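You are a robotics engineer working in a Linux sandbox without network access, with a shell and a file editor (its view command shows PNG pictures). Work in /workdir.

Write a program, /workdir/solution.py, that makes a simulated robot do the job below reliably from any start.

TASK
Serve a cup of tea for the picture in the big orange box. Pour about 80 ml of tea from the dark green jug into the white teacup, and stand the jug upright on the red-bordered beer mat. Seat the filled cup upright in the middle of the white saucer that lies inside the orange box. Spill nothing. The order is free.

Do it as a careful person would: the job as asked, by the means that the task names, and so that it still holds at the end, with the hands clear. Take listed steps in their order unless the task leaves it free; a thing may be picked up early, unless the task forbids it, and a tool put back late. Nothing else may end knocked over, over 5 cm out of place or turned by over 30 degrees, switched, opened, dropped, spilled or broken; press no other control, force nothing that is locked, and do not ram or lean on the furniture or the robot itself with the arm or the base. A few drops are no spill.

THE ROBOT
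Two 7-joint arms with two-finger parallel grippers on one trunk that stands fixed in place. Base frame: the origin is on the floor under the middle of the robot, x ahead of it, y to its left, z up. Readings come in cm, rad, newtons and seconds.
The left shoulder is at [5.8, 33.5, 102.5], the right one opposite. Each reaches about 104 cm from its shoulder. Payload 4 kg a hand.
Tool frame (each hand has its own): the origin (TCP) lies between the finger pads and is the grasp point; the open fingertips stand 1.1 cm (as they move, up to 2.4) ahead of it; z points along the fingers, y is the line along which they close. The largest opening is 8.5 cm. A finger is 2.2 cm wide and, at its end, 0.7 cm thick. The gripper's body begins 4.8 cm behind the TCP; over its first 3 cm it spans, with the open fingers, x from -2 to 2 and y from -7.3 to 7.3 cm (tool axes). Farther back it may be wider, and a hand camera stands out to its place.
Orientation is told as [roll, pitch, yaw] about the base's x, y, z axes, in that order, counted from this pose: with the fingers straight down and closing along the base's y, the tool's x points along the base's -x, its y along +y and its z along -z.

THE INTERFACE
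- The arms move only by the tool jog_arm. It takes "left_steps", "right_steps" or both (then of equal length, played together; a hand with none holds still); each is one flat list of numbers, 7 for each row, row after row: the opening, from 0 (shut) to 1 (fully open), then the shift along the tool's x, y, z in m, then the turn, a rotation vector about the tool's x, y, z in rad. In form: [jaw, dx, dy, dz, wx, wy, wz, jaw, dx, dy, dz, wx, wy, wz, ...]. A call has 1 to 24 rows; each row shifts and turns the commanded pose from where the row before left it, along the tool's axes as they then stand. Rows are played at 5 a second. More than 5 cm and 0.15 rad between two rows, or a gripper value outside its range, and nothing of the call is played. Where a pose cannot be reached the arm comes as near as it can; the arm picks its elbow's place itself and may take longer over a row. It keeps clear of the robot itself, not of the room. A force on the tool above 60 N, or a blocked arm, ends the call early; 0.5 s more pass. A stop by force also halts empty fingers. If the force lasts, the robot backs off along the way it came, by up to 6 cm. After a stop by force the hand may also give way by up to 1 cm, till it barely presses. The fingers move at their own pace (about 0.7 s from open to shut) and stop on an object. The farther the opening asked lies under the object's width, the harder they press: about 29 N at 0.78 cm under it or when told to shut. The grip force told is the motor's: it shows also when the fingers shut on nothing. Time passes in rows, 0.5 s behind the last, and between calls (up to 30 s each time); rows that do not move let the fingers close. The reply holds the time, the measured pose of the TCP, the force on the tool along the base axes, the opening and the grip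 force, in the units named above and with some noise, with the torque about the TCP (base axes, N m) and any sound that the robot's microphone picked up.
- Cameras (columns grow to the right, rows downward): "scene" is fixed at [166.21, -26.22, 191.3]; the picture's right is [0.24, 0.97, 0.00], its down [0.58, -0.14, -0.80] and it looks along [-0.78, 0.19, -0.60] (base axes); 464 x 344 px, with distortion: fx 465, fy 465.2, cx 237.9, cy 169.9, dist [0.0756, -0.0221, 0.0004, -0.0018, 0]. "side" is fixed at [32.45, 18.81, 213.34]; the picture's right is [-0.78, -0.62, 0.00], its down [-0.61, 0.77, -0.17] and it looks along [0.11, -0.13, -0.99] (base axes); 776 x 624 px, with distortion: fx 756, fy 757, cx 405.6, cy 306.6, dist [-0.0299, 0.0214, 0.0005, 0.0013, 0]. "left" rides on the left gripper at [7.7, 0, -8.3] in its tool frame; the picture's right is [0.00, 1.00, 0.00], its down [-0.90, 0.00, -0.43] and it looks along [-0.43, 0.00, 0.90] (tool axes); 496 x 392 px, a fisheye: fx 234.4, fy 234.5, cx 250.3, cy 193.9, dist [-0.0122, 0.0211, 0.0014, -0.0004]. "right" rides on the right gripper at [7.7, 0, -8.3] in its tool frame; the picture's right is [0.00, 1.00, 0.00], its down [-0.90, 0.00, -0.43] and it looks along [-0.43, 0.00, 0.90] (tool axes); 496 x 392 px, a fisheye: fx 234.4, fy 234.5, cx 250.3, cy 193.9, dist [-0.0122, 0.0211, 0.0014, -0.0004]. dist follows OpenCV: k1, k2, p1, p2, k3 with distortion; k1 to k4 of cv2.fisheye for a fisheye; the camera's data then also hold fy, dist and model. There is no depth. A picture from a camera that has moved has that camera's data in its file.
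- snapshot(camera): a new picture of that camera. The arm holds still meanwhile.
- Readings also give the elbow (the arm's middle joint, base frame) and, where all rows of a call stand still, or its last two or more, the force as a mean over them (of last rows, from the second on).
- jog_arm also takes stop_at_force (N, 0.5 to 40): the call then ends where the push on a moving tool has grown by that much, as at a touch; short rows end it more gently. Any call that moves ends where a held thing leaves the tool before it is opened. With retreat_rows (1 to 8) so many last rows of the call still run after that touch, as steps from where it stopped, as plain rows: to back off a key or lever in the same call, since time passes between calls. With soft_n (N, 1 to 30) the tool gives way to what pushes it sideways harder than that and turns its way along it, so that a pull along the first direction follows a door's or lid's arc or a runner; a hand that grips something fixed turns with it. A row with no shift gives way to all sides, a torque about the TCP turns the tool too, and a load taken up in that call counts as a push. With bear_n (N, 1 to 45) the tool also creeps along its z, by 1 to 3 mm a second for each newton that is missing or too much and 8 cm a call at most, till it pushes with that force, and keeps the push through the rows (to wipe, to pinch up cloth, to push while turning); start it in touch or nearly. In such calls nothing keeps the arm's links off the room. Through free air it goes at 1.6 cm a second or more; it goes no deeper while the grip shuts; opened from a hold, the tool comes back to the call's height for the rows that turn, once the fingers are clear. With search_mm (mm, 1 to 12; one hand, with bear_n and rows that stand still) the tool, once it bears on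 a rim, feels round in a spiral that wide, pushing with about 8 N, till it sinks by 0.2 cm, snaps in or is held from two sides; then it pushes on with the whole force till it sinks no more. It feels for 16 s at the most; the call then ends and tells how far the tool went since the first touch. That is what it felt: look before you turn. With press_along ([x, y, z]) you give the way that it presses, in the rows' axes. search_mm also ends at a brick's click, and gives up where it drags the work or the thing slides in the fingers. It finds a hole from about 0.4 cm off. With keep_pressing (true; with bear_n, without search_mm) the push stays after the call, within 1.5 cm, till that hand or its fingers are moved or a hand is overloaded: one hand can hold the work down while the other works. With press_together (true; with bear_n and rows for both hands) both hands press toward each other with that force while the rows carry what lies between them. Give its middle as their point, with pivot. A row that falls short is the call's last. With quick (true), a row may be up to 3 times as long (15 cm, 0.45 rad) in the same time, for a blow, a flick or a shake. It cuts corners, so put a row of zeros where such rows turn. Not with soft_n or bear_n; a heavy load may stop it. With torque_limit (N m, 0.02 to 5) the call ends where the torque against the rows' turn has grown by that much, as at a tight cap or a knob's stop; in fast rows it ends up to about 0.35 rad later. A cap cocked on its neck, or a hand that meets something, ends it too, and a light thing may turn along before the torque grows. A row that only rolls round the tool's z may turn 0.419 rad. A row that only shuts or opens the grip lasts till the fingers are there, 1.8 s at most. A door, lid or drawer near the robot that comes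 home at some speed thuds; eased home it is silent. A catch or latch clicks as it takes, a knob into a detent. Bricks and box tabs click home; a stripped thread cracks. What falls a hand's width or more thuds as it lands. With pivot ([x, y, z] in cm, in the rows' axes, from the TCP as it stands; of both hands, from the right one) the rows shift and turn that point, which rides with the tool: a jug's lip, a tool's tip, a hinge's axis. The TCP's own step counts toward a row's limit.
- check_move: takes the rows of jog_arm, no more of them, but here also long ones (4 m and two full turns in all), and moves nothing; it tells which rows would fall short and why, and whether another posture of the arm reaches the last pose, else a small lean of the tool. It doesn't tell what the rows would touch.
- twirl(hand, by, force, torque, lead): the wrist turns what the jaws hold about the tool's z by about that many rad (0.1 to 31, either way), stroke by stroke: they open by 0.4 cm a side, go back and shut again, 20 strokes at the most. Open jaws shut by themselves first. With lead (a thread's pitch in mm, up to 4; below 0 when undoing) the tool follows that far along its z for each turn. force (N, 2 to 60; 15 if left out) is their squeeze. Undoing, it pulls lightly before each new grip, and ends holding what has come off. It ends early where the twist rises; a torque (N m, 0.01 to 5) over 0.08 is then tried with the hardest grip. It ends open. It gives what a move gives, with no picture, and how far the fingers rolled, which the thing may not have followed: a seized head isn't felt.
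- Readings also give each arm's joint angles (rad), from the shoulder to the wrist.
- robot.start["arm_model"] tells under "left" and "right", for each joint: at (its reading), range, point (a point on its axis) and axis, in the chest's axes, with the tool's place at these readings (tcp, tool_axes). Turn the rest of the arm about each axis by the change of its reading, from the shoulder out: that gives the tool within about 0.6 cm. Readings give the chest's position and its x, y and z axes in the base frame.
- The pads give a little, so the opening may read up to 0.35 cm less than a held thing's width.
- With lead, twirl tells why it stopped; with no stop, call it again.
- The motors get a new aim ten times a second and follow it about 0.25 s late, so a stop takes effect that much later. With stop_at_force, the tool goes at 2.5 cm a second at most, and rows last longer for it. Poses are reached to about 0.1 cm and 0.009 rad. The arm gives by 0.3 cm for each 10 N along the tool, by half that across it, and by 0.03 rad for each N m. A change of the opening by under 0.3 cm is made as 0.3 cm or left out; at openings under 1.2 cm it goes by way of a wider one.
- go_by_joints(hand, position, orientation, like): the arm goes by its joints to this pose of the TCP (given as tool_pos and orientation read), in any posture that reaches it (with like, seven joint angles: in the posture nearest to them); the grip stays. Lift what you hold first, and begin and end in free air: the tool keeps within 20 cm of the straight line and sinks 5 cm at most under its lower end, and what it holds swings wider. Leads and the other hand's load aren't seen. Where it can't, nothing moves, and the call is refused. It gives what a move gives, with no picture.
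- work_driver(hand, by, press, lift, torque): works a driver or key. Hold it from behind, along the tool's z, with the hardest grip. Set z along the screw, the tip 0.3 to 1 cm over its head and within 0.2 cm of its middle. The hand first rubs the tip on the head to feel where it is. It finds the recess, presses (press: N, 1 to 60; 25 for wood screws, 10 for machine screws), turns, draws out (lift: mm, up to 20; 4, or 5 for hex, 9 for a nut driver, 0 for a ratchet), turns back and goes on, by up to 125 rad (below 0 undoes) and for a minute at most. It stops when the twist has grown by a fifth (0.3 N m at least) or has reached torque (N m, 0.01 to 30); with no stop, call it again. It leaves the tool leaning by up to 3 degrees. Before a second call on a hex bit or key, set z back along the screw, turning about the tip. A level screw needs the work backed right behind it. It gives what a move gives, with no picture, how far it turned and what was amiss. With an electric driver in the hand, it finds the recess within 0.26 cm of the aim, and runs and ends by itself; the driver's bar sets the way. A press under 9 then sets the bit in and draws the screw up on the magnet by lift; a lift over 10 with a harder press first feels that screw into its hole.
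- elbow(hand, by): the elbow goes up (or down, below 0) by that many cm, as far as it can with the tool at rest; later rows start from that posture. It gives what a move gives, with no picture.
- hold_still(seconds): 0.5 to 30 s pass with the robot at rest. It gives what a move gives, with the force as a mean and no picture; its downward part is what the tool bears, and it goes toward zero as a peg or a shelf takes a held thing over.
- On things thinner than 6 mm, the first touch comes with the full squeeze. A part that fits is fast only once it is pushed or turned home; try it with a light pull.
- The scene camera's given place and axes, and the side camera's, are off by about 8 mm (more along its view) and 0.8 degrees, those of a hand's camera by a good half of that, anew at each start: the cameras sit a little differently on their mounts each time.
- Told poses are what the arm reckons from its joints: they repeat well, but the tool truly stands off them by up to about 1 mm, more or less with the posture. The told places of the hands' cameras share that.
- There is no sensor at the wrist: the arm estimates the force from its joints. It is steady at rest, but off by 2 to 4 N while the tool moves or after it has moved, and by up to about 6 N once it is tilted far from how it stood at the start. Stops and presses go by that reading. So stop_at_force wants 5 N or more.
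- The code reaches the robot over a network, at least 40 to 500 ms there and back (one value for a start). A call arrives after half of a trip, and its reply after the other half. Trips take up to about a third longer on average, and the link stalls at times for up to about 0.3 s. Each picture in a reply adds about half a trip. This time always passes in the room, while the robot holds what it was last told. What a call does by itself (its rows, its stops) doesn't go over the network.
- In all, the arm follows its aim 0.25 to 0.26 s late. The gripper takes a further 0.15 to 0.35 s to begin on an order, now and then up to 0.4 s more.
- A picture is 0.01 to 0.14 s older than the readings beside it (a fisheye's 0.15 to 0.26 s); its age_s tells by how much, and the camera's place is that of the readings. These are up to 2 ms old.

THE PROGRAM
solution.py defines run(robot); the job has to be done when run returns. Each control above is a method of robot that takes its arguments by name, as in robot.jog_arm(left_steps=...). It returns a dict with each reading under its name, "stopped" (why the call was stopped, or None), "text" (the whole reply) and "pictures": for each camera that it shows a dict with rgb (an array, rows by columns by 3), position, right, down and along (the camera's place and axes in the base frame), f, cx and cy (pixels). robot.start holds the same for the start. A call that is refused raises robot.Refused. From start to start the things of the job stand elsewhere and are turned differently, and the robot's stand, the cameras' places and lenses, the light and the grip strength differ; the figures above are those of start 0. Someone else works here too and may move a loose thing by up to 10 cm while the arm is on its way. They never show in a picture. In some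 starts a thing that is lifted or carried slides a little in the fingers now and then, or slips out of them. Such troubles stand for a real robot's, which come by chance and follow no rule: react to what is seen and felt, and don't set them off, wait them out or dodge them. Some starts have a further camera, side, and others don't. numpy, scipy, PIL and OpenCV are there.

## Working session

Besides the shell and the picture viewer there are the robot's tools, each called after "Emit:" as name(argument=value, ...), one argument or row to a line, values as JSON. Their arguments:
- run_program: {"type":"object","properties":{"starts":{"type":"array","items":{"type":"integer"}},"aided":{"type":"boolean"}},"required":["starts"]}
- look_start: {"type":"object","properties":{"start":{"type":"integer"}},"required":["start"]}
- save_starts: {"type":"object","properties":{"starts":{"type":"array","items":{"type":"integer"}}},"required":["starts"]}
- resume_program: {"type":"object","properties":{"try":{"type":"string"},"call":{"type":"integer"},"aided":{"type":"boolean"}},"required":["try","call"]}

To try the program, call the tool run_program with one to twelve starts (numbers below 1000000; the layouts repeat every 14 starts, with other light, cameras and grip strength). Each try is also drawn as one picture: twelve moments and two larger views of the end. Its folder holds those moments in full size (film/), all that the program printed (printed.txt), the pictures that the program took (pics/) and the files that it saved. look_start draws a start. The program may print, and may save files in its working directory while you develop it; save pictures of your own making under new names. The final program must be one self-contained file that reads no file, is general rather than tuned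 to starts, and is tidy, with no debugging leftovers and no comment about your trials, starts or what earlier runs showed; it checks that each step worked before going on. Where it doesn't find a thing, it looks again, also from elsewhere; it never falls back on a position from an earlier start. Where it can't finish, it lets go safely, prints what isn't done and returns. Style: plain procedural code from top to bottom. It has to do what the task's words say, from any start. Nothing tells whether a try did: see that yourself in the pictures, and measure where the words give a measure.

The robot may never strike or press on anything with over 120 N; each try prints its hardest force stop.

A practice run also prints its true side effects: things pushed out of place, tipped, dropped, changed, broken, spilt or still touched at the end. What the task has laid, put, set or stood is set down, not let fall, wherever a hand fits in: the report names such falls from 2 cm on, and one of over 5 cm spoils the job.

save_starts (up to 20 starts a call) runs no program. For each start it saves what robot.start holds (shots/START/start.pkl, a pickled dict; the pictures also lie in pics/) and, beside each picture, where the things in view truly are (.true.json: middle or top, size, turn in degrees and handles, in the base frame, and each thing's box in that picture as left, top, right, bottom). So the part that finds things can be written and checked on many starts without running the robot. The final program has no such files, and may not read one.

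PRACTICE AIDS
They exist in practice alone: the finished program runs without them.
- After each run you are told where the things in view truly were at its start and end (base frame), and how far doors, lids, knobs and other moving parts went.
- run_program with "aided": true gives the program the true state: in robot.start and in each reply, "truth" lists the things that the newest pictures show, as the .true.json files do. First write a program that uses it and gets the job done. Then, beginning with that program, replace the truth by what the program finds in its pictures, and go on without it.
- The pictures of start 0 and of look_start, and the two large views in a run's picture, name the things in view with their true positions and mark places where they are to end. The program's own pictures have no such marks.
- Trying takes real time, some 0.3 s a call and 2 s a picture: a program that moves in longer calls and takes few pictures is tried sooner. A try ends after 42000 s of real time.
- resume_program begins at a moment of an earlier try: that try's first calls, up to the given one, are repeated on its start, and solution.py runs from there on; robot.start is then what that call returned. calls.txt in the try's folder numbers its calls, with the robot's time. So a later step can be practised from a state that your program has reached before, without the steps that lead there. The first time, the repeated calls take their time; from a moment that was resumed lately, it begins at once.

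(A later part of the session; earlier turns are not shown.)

View /workdir/my/a.png

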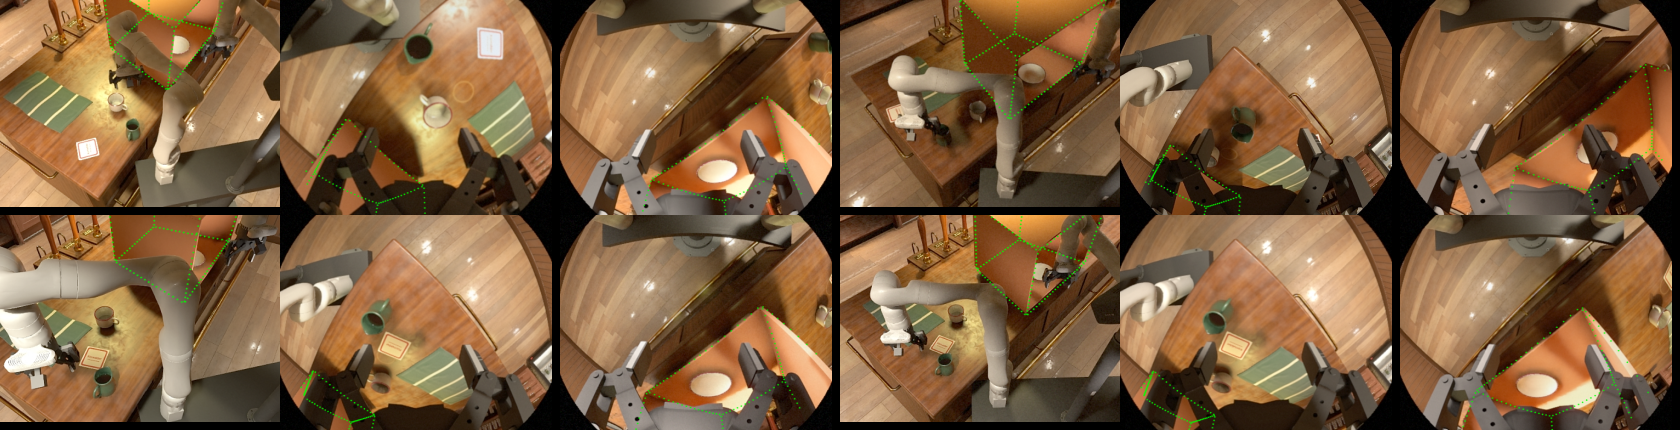

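```bash
cd /workdir && ls && cat src/a_head.py src/b_arm.py
```

```text
devlib.py
devrun.py
dv.py
e1.py
e2.py
e3.py
e4.py
e5.py
e6.py
e7.py
g1.py
g2.py
kin.py
lib0.py
mont.py
my
p1.py
pics
runs
shots
show.py
solution.py
src
start0
truth.py
v1.py
v2.py
v3.py
v4.py
v5.py
v6.py
v7.py
v8.py
"""Pour 80 ml of tea, stand the jug on the beer mat and seat the cup on the saucer in the box.

Lengths are in cm and angles in rad, in the robot's base frame. A pose is a 4 x 4 matrix.
A thing's own frame has its origin under the middle of its foot and its x axis toward its handle.
"""
import itertools

import cv2
import numpy as np
from scipy.optimize import least_squares
from scipy.sparse.csgraph import dijkstra
from scipy.spatial.transform import Rotation

WANTED_ML = 80.0

# The counter and the box. The box's frame: origin on the counter under the middle of the
# opening that faces the robot, x into the box, y to the left. The box narrows to the back.
COUNTER_Z = 94.0
BOX_DEPTH, BOX_HALF, BOX_BACK_HALF, BOX_WALL = 43.3, 28.4, 20.0, 1.2
BOX_UNDERSIDE, BOX_FLOOR, BOX_TOP = 5.0, 6.4, 44.9

# The things. Profiles give the radius at heights over the foot.
CUP_HEIGHT, CUP_RADIUS = 6.2, 4.05
CUP_INSIDE = ([0.35, 0.5, 0.9, 6.2], [2.9, 3.3, 3.55, 3.7])
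JUG_HEIGHT, JUG_RADIUS = 8.6, 3.65
JUG_INSIDE = ([0.4, 1.0, 2.0, 3.0, 4.0, 5.3, 7.0, 7.6, 8.6], [2.8, 3.25, 3.3, 3.25, 3.12, 2.9, 2.67, 2.65, 2.75])
JUG_LIP = np.array([-3.8, 0.0, 8.55])
MAT_SIDE, MAT_HEIGHT = 9.4, 0.2
SAUCER_RADIUS, SAUCER_HEIGHT, SAUCER_WELL = 7.4, 2.4, 0.8

HANDS = ("left", "right")
FINGERS_DOWN = np.diag([-1.0, 1.0, -1.0, 1.0])
CARRY_HEIGHT = 1.5


class Trouble(Exception):
    """A step did not work; the job goes on from a new look if it can."""


# ---------------------------------------------------------------- poses

def shift(x=0.0, y=0.0, z=0.0):
    x, y, z = np.broadcast_arrays(x, y, z)
    pose = np.tile(np.eye(4), x.shape + (1, 1))
    pose[..., 0, 3], pose[..., 1, 3], pose[..., 2, 3] = x, y, z
    return pose


def spin(axis, angle):
    """Turn about the x, y or z axis (0, 1 or 2)."""
    pose = np.tile(np.eye(4), np.shape(angle) + (1, 1))
    i, j = (axis + 1) % 3, (axis + 2) % 3
    pose[..., i, i] = pose[..., j, j] = np.cos(angle)
    pose[..., j, i], pose[..., i, j] = np.sin(angle), -np.sin(angle)
    return pose


def upright(x, y, z, yaw):
    return shift(x, y, z) @ spin(2, yaw)


def small_motion(six):
    """Pose from a shift and a rotation vector."""
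    six = np.asarray(six, float)
    pose = shift(*np.moveaxis(six[..., :3], -1, 0))
    pose[..., :3, :3] = Rotation.from_rotvec(six[..., 3:]).as_matrix()
    return pose


def apply(pose, points):
    return points @ np.swapaxes(pose[..., :3, :3], -1, -2) + pose[..., None, :3, 3]


def rotation_vector(turn):
    axis = np.stack([turn[..., 2, 1] - turn[..., 1, 2], turn[..., 0, 2] - turn[..., 2, 0],
                     turn[..., 1, 0] - turn[..., 0, 1]], -1) / 2
    sine = np.linalg.norm(axis, axis=-1, keepdims=True)
    cosine = (turn[..., 0, 0] + turn[..., 1, 1] + turn[..., 2, 2] - 1)[..., None] / 2
    return axis * np.arctan2(sine, cosine) / np.maximum(sine, 1e-12)


def yaw_of(pose):
    return np.arctan2(pose[..., 1, 0], pose[..., 0, 0])


def tilt_of(pose):
    return np.arccos(np.clip(pose[..., 2, 2], -1, 1))


def wrap(angle):
    return (angle + np.pi) % (2 * np.pi) - np.pi


def apart(a, b):
    """Level distance between two poses."""
    return np.linalg.norm(a[..., :2, 3] - b[..., :2, 3], axis=-1)


def leaning_hand(heading, lean):
    """Tool axes with the fingers leaning from straight down toward heading, the camera on top."""
    return spin(2, heading) @ spin(1, -lean) @ spin(2, np.pi) @ FINGERS_DOWN


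def between(a, b, step=1.5, turn=0.06):
    """Poses on the straight way from a (left out) to b."""
    vector = Rotation.from_matrix(a[:3, :3].T @ b[:3, :3]).as_rotvec()
    way = b[:3, 3] - a[:3, 3]
    count = int(max(1, np.ceil(np.linalg.norm(way) / step), np.ceil(np.linalg.norm(vector) / turn)))
    return np.array([shift(*way * k) @ a @ small_motion([0, 0, 0, *vector * k])
                     for k in np.arange(1, count + 1) / count])


# ---------------------------------------------------------------- the arms and the room

# Balls (x, y, z, radius) that cover the hand in its tool frame, and the things in theirs.
HAND_BALLS = np.array(
    [(0, 0, -7.3, 2.6), (0, 0, -10.5, 4.2), (0, 0, -15, 4.4), (0, 0, -20, 4.4), (0, 0, -25.5, 4.6),
     (8.3, 0, -9.6, 2.5), (5.6, 2.6, -16, 3.2), (5.6, -2.6, -16, 3.2)]
    + [(0, side * y, z, r) for side in (1, -1)
       for y, z, r in ((4.6, 0.3, 1.3), (4.9, -1.7, 1.4), (5.5, -3.8, 1.9), (5.2, -6.8, 2.4))])
BALLS = {
    "jug": np.array([(0, 0, 2.6, 3.9), (0, 0, 5.0, 3.6), (0, 0, 7.2, 3.4), (-3.0, 0, 8.2, 1.0), (4.8, 0, 6.5, 2.0)]),
    "cup": np.array([(0, 0, 1.6, 4.3), (0, 0, 4.6, 4.4), (5.5, 0, 3.6, 2.1)]),
}
# Balls along the arm: from which joint to which, how far between them, radius.
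ARM_BALLS = np.array([(1, 3, 0.0, 6.8), (1, 3, 0.2, 6.4), (1, 3, 0.4, 6.0), (1, 3, 0.6, 6.2), (1, 3, 0.8, 6.6),
                      (1, 3, 1.0, 7.0), (3, 5, 0.25, 5.6), (3, 5, 0.5, 4.8), (3, 5, 0.75, 5.0), (3, 5, 1.0, 5.8)])
# The trunk's post and head, in the chest's frame.
TRUNK_BALLS = np.array([(-8, 0, z, 5.0) for z in range(-10, 42, 8)] + [(-7, y, 46, 8.0) for y in (-4, 4)])


def read_arm(start, hand):
    model = start["arm_model"][hand]
    chest = shift(*start["chest position"])
    chest[:3, :3] = np.transpose(start["chest axes"])
    points = apply(chest, np.array(model["point"]))
    axes = np.array(model["axis"]) @ chest[:3, :3].T
    axes /= np.linalg.norm(axes, axis=1, keepdims=True)
    twists = np.zeros((7, 4, 4))
    for twist, axis, point in zip(twists, axes, points):
        twist[:3, :3] = np.cross(np.eye(3), axis)
        twist[:3, 3] = np.cross(point, axis)
    tool = shift(*model["tcp"])
    tool[:3, :3] = Rotation.from_matrix(np.transpose(model["tool_axes"])).as_matrix()
    low, high = np.transpose(model["range"])
    low[3] = 0.2  # a straight elbow is no place to work from
    return {"at": np.array(model["at"]), "low": low, "high": high, "points": points, "axes": axes,
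            "twists": twists, "tool": chest @ tool,
            "trunk": np.c_[apply(chest, TRUNK_BALLS[:, :3]), TRUNK_BALLS[:, 3]]}


def forward(arm, joints):
    """Tool poses, and the joints' points and axes, for rows of joint angles."""
    frame = np.tile(np.eye(4), (len(joints), 1, 1))
    points, axes = np.empty((2, len(joints), 7, 3))
    for i, twist in enumerate(arm["twists"]):
        points[:, i] = frame[:, :3, :3] @ arm["points"][i] + frame[:, :3, 3]
        axes[:, i] = frame[:, :3, :3] @ arm["axes"][i]
        angle = (joints[:, i] - arm["at"][i])[:, None, None]
        frame = frame @ (np.eye(4) + np.sin(angle) * twist + (1 - np.cos(angle)) * (twist @ twist))
    return frame @ arm["tool"], points, axes


def joint_step(arm, joints, goal, damping=1e-4):
    """The least change of the joints toward the goal poses, which is how the arm itself moves."""
    tool, points, axes = forward(arm, joints)
    error = np.c_[(goal[..., :3, 3] - tool[:, :3, 3]) / 100,
                  rotation_vector(goal[..., :3, :3] @ np.swapaxes(tool[:, :3, :3], 1, 2))]
    rates = np.concatenate([np.cross(axes, tool[:, None, :3, 3] - points) / 100, axes], 2)
    normal = np.swapaxes(rates, 1, 2) @ rates + damping * np.eye(6)
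    return (rates @ np.linalg.solve(normal, error[..., None]))[..., 0]


def miss(tool, goal):
    turn = rotation_vector(goal[..., :3, :3] @ np.swapaxes(tool[..., :3, :3], -1, -2))
    return np.linalg.norm(goal[..., :3, 3] - tool[..., :3, 3], axis=-1) + 20 * np.linalg.norm(turn, axis=-1)


def postures(arm, goals, now, tries=12):
    """Postures that reach the goal poses: the goals' numbers and the joint angles."""
    which = np.repeat(np.arange(len(goals)), tries)
    offset = goals[which, :2, 3] - arm["points"][1, :2]
    joints = np.random.default_rng(0).normal([0, 0.3, 0, 1.4, 0, 1.2, 0], [0.4, 0.3, 0.7, 0.3, 0.8, 0.6, 1.8],
                                             (len(which), 7))
    joints[:, 0] += np.arctan2(offset[:, 1], offset[:, 0]) * np.sign(arm["axes"][0, 2])
    joints[::tries] = now
    for damping in [1e-2] * 14 + [1e-4] * 10:
        joints = joints + np.clip(joint_step(arm, joints, goals[which], damping), -0.5, 0.5)
        joints = np.clip(wrap(joints), arm["low"] + 0.08, arm["high"] - 0.08)
    good = miss(forward(arm, joints)[0], goals[which]) < 0.1
    return which[good], joints[good]


def link_centres(points):
    first, last = ARM_BALLS[:, 0].astype(int), ARM_BALLS[:, 1].astype(int)
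    return points[:, first] + (points[:, last] - points[:, first]) * ARM_BALLS[:, 2, None]


def gap_to_balls(balls, centres):
    square = (centres ** 2).sum(-1)[..., None] - 2 * centres @ balls[:, :3].T + (balls[:, :3] ** 2).sum(-1)
    return (np.sqrt(np.maximum(square, 0)) - balls[:, 3]).min(-1)


def gap_to_box(box, centres, walls_only=False):
    x, y, z = np.moveaxis(apply(np.linalg.inv(box), centres), -1, 0)
    y = np.abs(y) + np.clip(x / BOX_DEPTH, 0, 1) * (BOX_HALF - BOX_BACK_HALF)
    z = BOX_TOP / 2 if walls_only else z
    outside = np.hypot(np.maximum(y - BOX_HALF, 0), np.maximum(z - BOX_TOP, 0))
    inside = np.minimum(BOX_HALF - BOX_WALL - y, np.minimum(BOX_TOP - BOX_WALL - z, z - BOX_FLOOR + 1.5))
    return np.hypot(np.maximum(np.maximum(outside, inside), 0), np.maximum(np.maximum(-x, x - BOX_DEPTH), 0))


def gap_to_thing(name, pose, centres):
    radius, height, handle = {"jug": (JUG_RADIUS + 0.2, JUG_HEIGHT, 6.7), "cup": (CUP_RADIUS, CUP_HEIGHT, 7.4),
                              "saucer": (SAUCER_RADIUS, SAUCER_HEIGHT, 1.0)}[name]
    x, y, z = np.moveaxis(apply(np.linalg.inv(pose), centres), -1, 0)
    level = np.minimum(np.hypot(x, y) - radius, np.hypot(x - np.clip(x, 0, handle - 0.5), y) - 0.5)
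    return np.hypot(np.maximum(level, 0), np.maximum(z - height, 0))


def rest_of_robot(world, hand):
    """Balls that cover the trunk, and the other arm unless that is going to make way."""
    other = HANDS[1 - HANDS.index(hand)]
    tool, points, _ = forward(world["arms"][other], world["joints"][other][None])
    links = np.c_[link_centres(points)[0], ARM_BALLS[:, 3]]
    if world.get("other_makes_way"):
        return np.r_[world["arms"][hand]["trunk"], links[:3]]
    return np.r_[world["arms"][hand]["trunk"], links, np.c_[apply(tool[0], HAND_BALLS[:, :3]), HAND_BALLS[:, 3]]]


def hand_room(world, tool, touching=None, held=None):
    """Spare room (good above 0) round the hand, and round the thing `touching` if it is held at those poses."""
    centres, radii = apply(tool, HAND_BALLS[:, :3]), HAND_BALLS[:, 3]
    room = np.minimum(gap_to_box(world["box"], centres) - radii - 2.0, 4 * (centres[..., 2] - radii - COUNTER_Z - 0.6))
    others = [name for name in ("jug", "cup", "saucer") if name != touching and name in world]
    for name in others:
        room = np.minimum(room, 4 * (gap_to_thing(name, world[name], centres) - radii - 0.7))
    room = room.min(-1)
    if held is not None:
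        centres, radii = apply(held, BALLS[touching][:, :3]), BALLS[touching][:, 3]
        room = np.minimum(room, 3 * (gap_to_box(world["box"], centres, True) - radii - 1.5).min(-1))
        for name in set(others) - {"saucer"}:
            gap = (gap_to_thing(name, world[name], centres) - radii).min(-1)
            room = np.minimum(room, np.where(tilt_of(held) > 0.1, 20 * gap, 5 * (gap - 0.8)))
    return room


def arm_room(world, hand, joints):
    """Spare room (good above 0) round the arm's links and in its joints' ranges; also the tool poses."""
    arm = world["arms"][hand]
    tool, points, _ = forward(arm, joints)
    links, radii = link_centres(points)[:, 1:], ARM_BALLS[1:, 3]
    room = np.minimum(gap_to_box(world["box"], links) - 2.5, links[..., 2] - COUNTER_Z - 4)
    for name in ("jug", "cup"):
        if name in world:
            room = np.minimum(room, gap_to_thing(name, world[name], links[:, 5:]).min(1, keepdims=True) - 2)
    fingers = apply(tool, HAND_BALLS[:, :3])
    robot = rest_of_robot(world, hand)
    room = (np.minimum(room, gap_to_balls(robot, links) - 4) - radii).min(1)
    room = np.minimum(room, (gap_to_balls(robot, fingers) - HAND_BALLS[:, 3] - 4).min(1))
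    for own in (points[:, 0], points[:, 1], (points[:, 1] + points[:, 2]) / 2, points[:, 2]):
        room = np.minimum(room, (np.linalg.norm(fingers - own[:, None], axis=2) - HAND_BALLS[:, 3] - 9).min(1))
    return np.minimum(room, 20 * (np.minimum(joints - arm["low"], arm["high"] - joints).min(1) - 0.04)), tool
```

```bash
cd /workdir && cat src/c_plan.py src/d_move.py
```

```text
# ---------------------------------------------------------------- planning
# A station of a carried thing is (x, y, z, yaw, tip): where its foot would stand if it were not
# tipped, and how far it is tipped about the jug's lip. Plans are a dict of arrays, a row for each.

STAND_OFF = 10.0
PLENTY = 4.0
# The lip while pouring: at each tip, how far it is short of the cup's middle and over its rim.
POUR_TIP = np.radians([0, 15, 30, 50, 70, 100])
POUR_SHORT = [5.6, 3.6, 2.0, 1.6, 1.5, 1.5]
POUR_OVER = [3.85, 4.3, 4.0, 2.9, 2.2, 2.0]


def station_of(pose):
    return np.array([*pose[:3, 3], yaw_of(pose), 0.0])


def pose_at(station):
    x, y, z, yaw, tip = np.moveaxis(station, -1, 0)
    return upright(x, y, z, yaw) @ shift(*JUG_LIP) @ spin(1, -tip) @ shift(*-JUG_LIP)


def stations(x, y, z, yaw, tip=0.0):
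    return np.stack(np.broadcast_arrays(x, y, z, yaw, tip), -1)


def pour_station(cup, yaw, tip):
    back = np.interp(tip, POUR_TIP, POUR_SHORT) - JUG_LIP[0]
    height = cup[2, 3] + CUP_HEIGHT + np.interp(tip, POUR_TIP, POUR_OVER) - JUG_LIP[2]
    return stations(cup[0, 3] + back * np.cos(yaw), cup[1, 3] + back * np.sin(yaw), height, yaw, tip)


def grasps(name, use):
    """Tool poses in the thing's frame, and what each costs. The fingers keep off handle and spout."""
    if name == "cup":
        leans = (48, 58) if use == "serve" else (15, 32, 48, 58)
        choices = [(heading, lean, 3.9, 0.3 + 0.008 * lean, 0.0) for lean in leans for heading in range(-180, 180, 15)
                   if abs(heading) <= 75 or abs(heading) >= 135]
    else:
        choices = [(180 + off, lean, height, 0.0, abs(off) / 40 + abs(lean - 33) / 20)
                   for lean, height in ((27, 5.4), (33, 5.6), (38, 5.9)) for off in (-24, -12, 0, 12, 24)]
        if use != "pour":
            choices += [(180 + off, 12, 5.4, 0.0, 0.5) for off in (-30, 0, 30)]
            choices += [(off, lean, 5.6 - lean / 50, 0.0, 0.5) for lean in (10, 30, 50, 65) for off in range(-45, 46, 15)]
    heading, lean, height, back, cost = np.transpose(choices)
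    return shift(z=height) @ leaning_hand(np.radians(heading), np.radians(lean)) @ shift(z=-back), cost


def rows_of(plans, rows):
    return {key: value[rows] for key, value in plans.items()}


def merit(plans):
    return plans["room"] - plans["cost"]


def best_of(plans, count):
    """The best plans, but no more than a few of those that differ only in the arm's posture."""
    plans = rows_of(plans, np.argsort(-merit(plans)))
    kind = np.c_[plans["grasp"][:, :3, 2], plans["way"][:, -1]].round(2)
    seen, rank = {}, []
    for key in map(tuple, kind):
        seen[key] = seen.get(key, 0) + 1
        rank.append(seen[key])
    return rows_of(plans, np.argsort(np.array(rank) * 1.0 - merit(plans))[:count])


def follow(world, hand, plans, tools, touching, held=False):
    """Move each plan's arm through its row of tool poses; keep the plans that have room all the way."""
    things = tools @ np.linalg.inv(plans["grasp"])[:, None] if held else None
    plans = dict(plans, room=np.minimum(plans["room"], hand_room(world, tools, touching, things).min(1)),
                 row=np.arange(len(tools)))
    for step in range(tools.shape[1]):
        plans = rows_of(plans, plans["room"] > 0)
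        goal, joints = tools[plans["row"], step], plans["joints"]
        for _ in range(2):
            joints = joints + joint_step(world["arms"][hand], joints, goal)
        room, tool = arm_room(world, hand, joints)
        jump = np.abs(joints - plans["joints"]).max(1)
        plans["room"] = np.minimum(np.minimum(plans["room"], room), np.minimum(12 - 20 * jump, 10 - 20 * miss(tool, goal)))
        plans["joints"] = joints
    del plans["row"]
    return rows_of(plans, plans["room"] > 0)


def spread(way, step=3.0, turn=0.16):
    """Stations in small steps along rows of ways, the first station left out."""
    parts = []
    for k in range(way.shape[1] - 1):
        leg = way[:, k + 1] - way[:, k]
        size = np.maximum(np.linalg.norm(leg[:, :3], axis=1) / step, np.abs(leg[:, 3:]).max(1) / turn)
        count = int(np.ceil(size.max(initial=1)))
        parts.append(way[:, k, None] + leg[:, None] * (np.arange(1, count + 1) / count)[:, None])
    return np.concatenate(parts, 1)


def carry_on(world, hand, name, plans, way):
    """Lengthen each plan by its row of further stations."""
    tools = pose_at(spread(np.concatenate([plans["way"][:, -1:], way], 1))) @ plans["grasp"][:, None]
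    return follow(world, hand, dict(plans, way=np.concatenate([plans["way"], way], 1)), tools, name, True)


def carry_low(world, hand, name, plans, goal):
    """Lengthen each plan by a level way to its goal station, round whatever stands between."""
    here = plans["way"][:, -1]
    across = (goal - here)[:, [1, 0]] * [1, -1]
    across /= np.linalg.norm(across, axis=1, keepdims=True) + 1e-6
    best, via = np.full(len(here), -np.inf), (here + goal) / 2
    for aside in (0, 6, -6, 12, -12, 19, -19):
        rows = np.flatnonzero(best < PLENTY - abs(aside) / 6)
        trial = (here + goal)[rows] / 2 + np.pad(aside * across[rows], ((0, 0), (0, 3)))
        things = pose_at(spread(np.stack([here[rows], trial, goal[rows]], 1), 4.0, 0.4))
        room = hand_room(world, things @ plans["grasp"][rows, None], name, things).min(1)
        off_counter = np.maximum(-apply(np.linalg.inv(world["box"]), trial[:, :3])[:, 0], 0)
        score = np.minimum(room, PLENTY) - abs(aside) / 6 - off_counter / 3 - 100 * (room < 0)
        via[rows[score > best[rows]]] = trial[score > best[rows]]
        best[rows] = np.maximum(best[rows], score)
    length = np.linalg.norm((via - here)[:, :2], axis=1) + np.linalg.norm((goal - via)[:, :2], axis=1)
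    plans = dict(plans, cost=plans["cost"] + length / 60 + np.abs(goal - here)[:, 3] / 4)
    return carry_on(world, hand, name, rows_of(plans, best > -50), np.stack([via, goal], 1)[best > -50])


def with_turns(plans, step=0.3):
    """Each plan once for every yaw that the thing may be turned to, and those yaws."""
    turns = np.arange(-12, 13) * step
    plans = rows_of(plans, np.repeat(np.arange(len(plans["room"])), len(turns)))
    return plans, plans["way"][:, -1, 3] + np.resize(turns, len(plans["room"]))


def backing_off(tools, distance=STAND_OFF):
    return tools[:, None] @ shift(z=-np.linspace(0, distance, 5)[1:])


def plan_pick(world, hand, name, use):
    """Ways to take the thing and lift it a little; "first" is the posture at the stand-off."""
    choices, cost = grasps(name, use)
    tools = world[name] @ choices
    which, joints = postures(world["arms"][hand], tools, world["joints"][hand])
    plans = {"grasp": choices[which], "cost": cost[which], "joints": joints, "taking": joints,
             "room": np.full(len(which), PLENTY), "way": np.tile(station_of(world[name]), (len(which), 1, 1))}
    plans = follow(world, hand, plans, backing_off(tools[which]), name)
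    plans["first"], plans["joints"] = plans["joints"], plans.pop("taking")
    plans["cost"] = plans["cost"] + np.abs(plans["first"] - world["joints"][hand]).max(1) / 8
    return carry_on(world, hand, name, plans, plans["way"] + [0, 0, CARRY_HEIGHT, 0, 0])


def plan_from_hand(world, hand, name, grasp):
    """The one plan that begins with the thing as it is held now."""
    here = station_of(world["tool"][hand] @ np.linalg.inv(grasp))
    return {"grasp": grasp[None], "cost": np.zeros(1), "joints": world["joints"][hand][None],
            "room": np.full(1, PLENTY), "way": here[None, None]}


def plan_pour(world, hand, plans, tip):
    """Go on to the cup, tip the jug that far over it, and right it again."""
    plans, yaw = with_turns(plans)
    plans = best_of(carry_low(world, hand, "jug", plans, pour_station(world["cup"], yaw, 0.0)), 400)
    tips = np.r_[POUR_TIP[1:][POUR_TIP[1:] < tip], tip]
    plans["righted"] = plans["joints"]
    plans = carry_on(world, hand, "jug", plans, pour_station(world["cup"], plans["way"][:, -1, 3, None], tips))
    plans["joints"], plans["way"] = plans.pop("righted"), plans["way"][:, :-len(tips)]
    return plans


def plan_release(world, hand, name, plans, z):
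    """Go on down to that height, let go and back off."""
    down = plans["way"][:, -1:].copy()
    down[..., 2] = z
    plans = carry_on(world, hand, name, plans, down)
    return follow(world, hand, plans, backing_off(pose_at(plans["way"][:, -1]) @ plans["grasp"]), name)


def plan_put(world, hand, name, plans, place):
    """Go on to a place (x, y, z) on the counter and stand the thing there, turned any way."""
    plans, yaw = with_turns(plans)
    plans = carry_low(world, hand, name, plans, stations(place[0], place[1], place[2] + CARRY_HEIGHT, yaw))
    return plan_release(world, hand, name, plans, place[2])


def plan_serve(world, hand, plans):
    """Go on round the box's front edge and seat the cup in the saucer, the hand pointing into the box."""
    box, seat = world["box"], world["saucer"][:3, 3]
    plans, yaw = with_turns(plans, 0.26)
    inward = (np.linalg.inv(box) @ spin(2, yaw) @ plans["grasp"])[:, :2, 2]
    fits = np.abs(np.arctan2(inward[:, 1], inward[:, 0])) < 1.0
    plans, yaw = rows_of(plans, fits), yaw[fits]
    here = apply(np.linalg.inv(box), plans["way"][:, -1, :3])
    high = seat[2] + SAUCER_HEIGHT + CARRY_HEIGHT
    outside = here[:, 1].max(initial=0) > BOX_HALF
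    corners = [(1.0, BOX_HALF + 11), (-7.8, BOX_HALF + 4), (-7.8, BOX_HALF - 5), (-1.0, BOX_HALF - 14)]
    corners = apply(box, np.c_[corners, np.zeros(4)])[:, :2]
    if outside:
        plans = carry_low(world, hand, "cup", plans, stations(*corners[0], COUNTER_Z + CARRY_HEIGHT, yaw))
        plans = carry_on(world, hand, "cup", plans, stations(*corners.T, high, plans["way"][:, -1, 3, None]))
    else:
        plans = carry_on(world, hand, "cup", plans, stations(*plans["way"][:, -1, :2].T, high, yaw)[:, None])
    plans = carry_on(world, hand, "cup", plans, stations(*seat[:2], high, plans["way"][:, -1, 3, None]))
    return plan_release(world, hand, "cup", plans, seat[2] + SAUCER_WELL)


def choose(plans):
    """The best of the plans, or None."""
    return rows_of(plans, np.argmax(merit(plans))) if len(plans["room"]) else None


def joint_route(world, hand, goal):
    """Postures through which the empty hand gets to the goal posture in straight lines of its joints."""
    arm, start = world["arms"][hand], world["joints"][hand]

    def room_at(joints):
        room, tool = arm_room(world, hand, joints)
        return np.minimum(room, hand_room(world, tool) / 2 - 1.0)

    def is_clear(a, b):
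        part = np.linspace(0, 1, int(np.abs(b - a).max() / 0.025) + 2)[:, None]
        joints = a + (b - a) * part
        needed = np.minimum(0.5, np.min([room - 0.3 + 5 * np.abs(joints - end).max(1) for end, room in ends], 0))
        return (room_at(joints) >= needed).all()

    ends = [(end, room_at(end[None])[0]) for end in (start, goal)]
    if is_clear(start, goal):
        return [goal]
    chance = np.random.default_rng(0)
    for count in (300, 1200):
        nodes = start + (goal - start) * chance.uniform(-0.1, 1.1, (count, 1)).clip(0, 1)
        nodes = np.clip(nodes + chance.normal(size=(count, 7)) * chance.uniform(0.1, 0.9, (count, 1)),
                        arm["low"] + 0.15, arm["high"] - 0.15)
        nodes = np.r_[[start, goal], nodes[room_at(nodes) > 1.0][:count // 3]]
        lengths = np.linalg.norm((nodes[:, None] - nodes) * [1.5, 1.5, 1, 1, 0.7, 0.7, 0.5], axis=2) ** 1.2 + 0.3
        clear = set()
        for _ in range(count * 2):
            before = dijkstra(lengths, indices=1, return_predecessors=True)[1]
            route = [0]
            while route[-1] > 1 or len(route) == 1:
                route.append(before[route[-1]])
            if route[-1] < 0:
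                break
            for a, b in zip(route, route[1:]):
                if (a, b) not in clear and not is_clear(nodes[a], nodes[b]):
                    lengths[a, b] = lengths[b, a] = 0
                    break
                clear.add((a, b))
            else:
                return list(nodes[route[1:]])
    return None


# ---------------------------------------------------------------- moving

OPEN, SHUT = 1.0, 0.0


def take_in(world, reply):
    """Note the readings of a reply."""
    for hand in HANDS:
        if hand + "_tool_pos" in reply:
            tool = shift(*reply[hand + "_tool_pos"])
            tool[:3, :3] = Rotation.from_euler("xyz", reply[hand + "_orientation"]).as_matrix()
            world["tool"][hand] = tool @ FINGERS_DOWN
            world["joints"][hand] = np.array(reply[hand + "_joint angles"])
            world["width"][hand] = reply[hand + "_width"]
    return reply


def play(robot, world, hand, poses, **options):
    """Move the tool through the poses, a row for each. Returns why it was stopped, or None."""
    for first in range(0, len(poses), 24):
        rows, last = [], world["tool"][hand]
        for pose in poses[first:first + 24]:
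            step = np.linalg.inv(last) @ pose
            rows += [world["jaw"][hand], *(step[:3, 3] / 100), *rotation_vector(step)]
            last = pose
        reply = take_in(world, robot.jog_arm(**{hand + "_steps": [float(x) for x in rows]}, **options))
        if reply["stopped"]:
            return reply["stopped"]
        if miss(world["tool"][hand], last) > 2.0:
            raise Trouble(f"the {hand} hand fell short of its aim")
    return None


def glide(robot, world, hand, poses, step=1.5, turn=0.06, **options):
    """Move the tool in straight lines through the poses, if the arm has room for that."""
    rows, last = [], world["tool"][hand]
    for pose in poses:
        rows += list(between(last, pose, step, turn))
        last = pose
    stopped = play(robot, world, hand, rows, **options)
    if stopped:
        raise Trouble(f"the {hand} hand was stopped: {stopped}")


def set_jaw(robot, world, hand, opening):
    world["jaw"][hand] = opening
    play(robot, world, hand, [world["tool"][hand]] * 5)


def travel(robot, world, hand, goal):
    """Bring the empty hand to a posture, by its joints."""
    route = joint_route(world, hand, goal)
    if route is None:
        raise Trouble(f"no clear way for the {hand} arm")
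    for end in route:
        begin = world["joints"][hand]
        count = int(np.ceil(np.abs(end - begin).max() / 0.7))
        for k in range(1, count + 1):
            joints = begin + (end - begin) * k / count
            (tool,), (points,), _ = forward(world["arms"][hand], joints[None])
            angles = Rotation.from_matrix((tool @ FINGERS_DOWN)[:3, :3]).as_euler("xyz")
            reply = take_in(world, robot.go_by_joints(hand=hand, position=tool[:3, 3].tolist(),
                                                      orientation=angles.tolist(), like=joints.tolist()))
            if reply["stopped"] or np.linalg.norm(reply[hand + "_elbow"] - points[3]) > 3.5:
                raise Trouble(f"the {hand} arm did not reach its posture")


def park(robot, world, hand):
    """Fold the arm and swing it away from the counter, the trunk and the other arm."""
    arm, now = world["arms"][hand], world["joints"][hand]
    joints = np.array([(swing, -0.2, 0.0, 1.55, 0.0, 1.75, np.clip(now[6], -2.5, 2.5)) for swing in np.linspace(-2.9, 2.9, 59)])
    room, tool = arm_room(world, hand, joints)
    behind = -apply(np.linalg.inv(world["box"]), tool[:, :3, 3])[:, 0]
    outward = tool[:, 1, 3] * np.sign(arm["points"][0, 1])
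    score = behind + 0.8 * outward - 100 * (np.minimum(room, hand_room(world, tool)) < 2)
    if np.abs(joints[score.argmax()] - now)[:6].max() > 0.2:
        travel(robot, world, hand, joints[score.argmax()])
```

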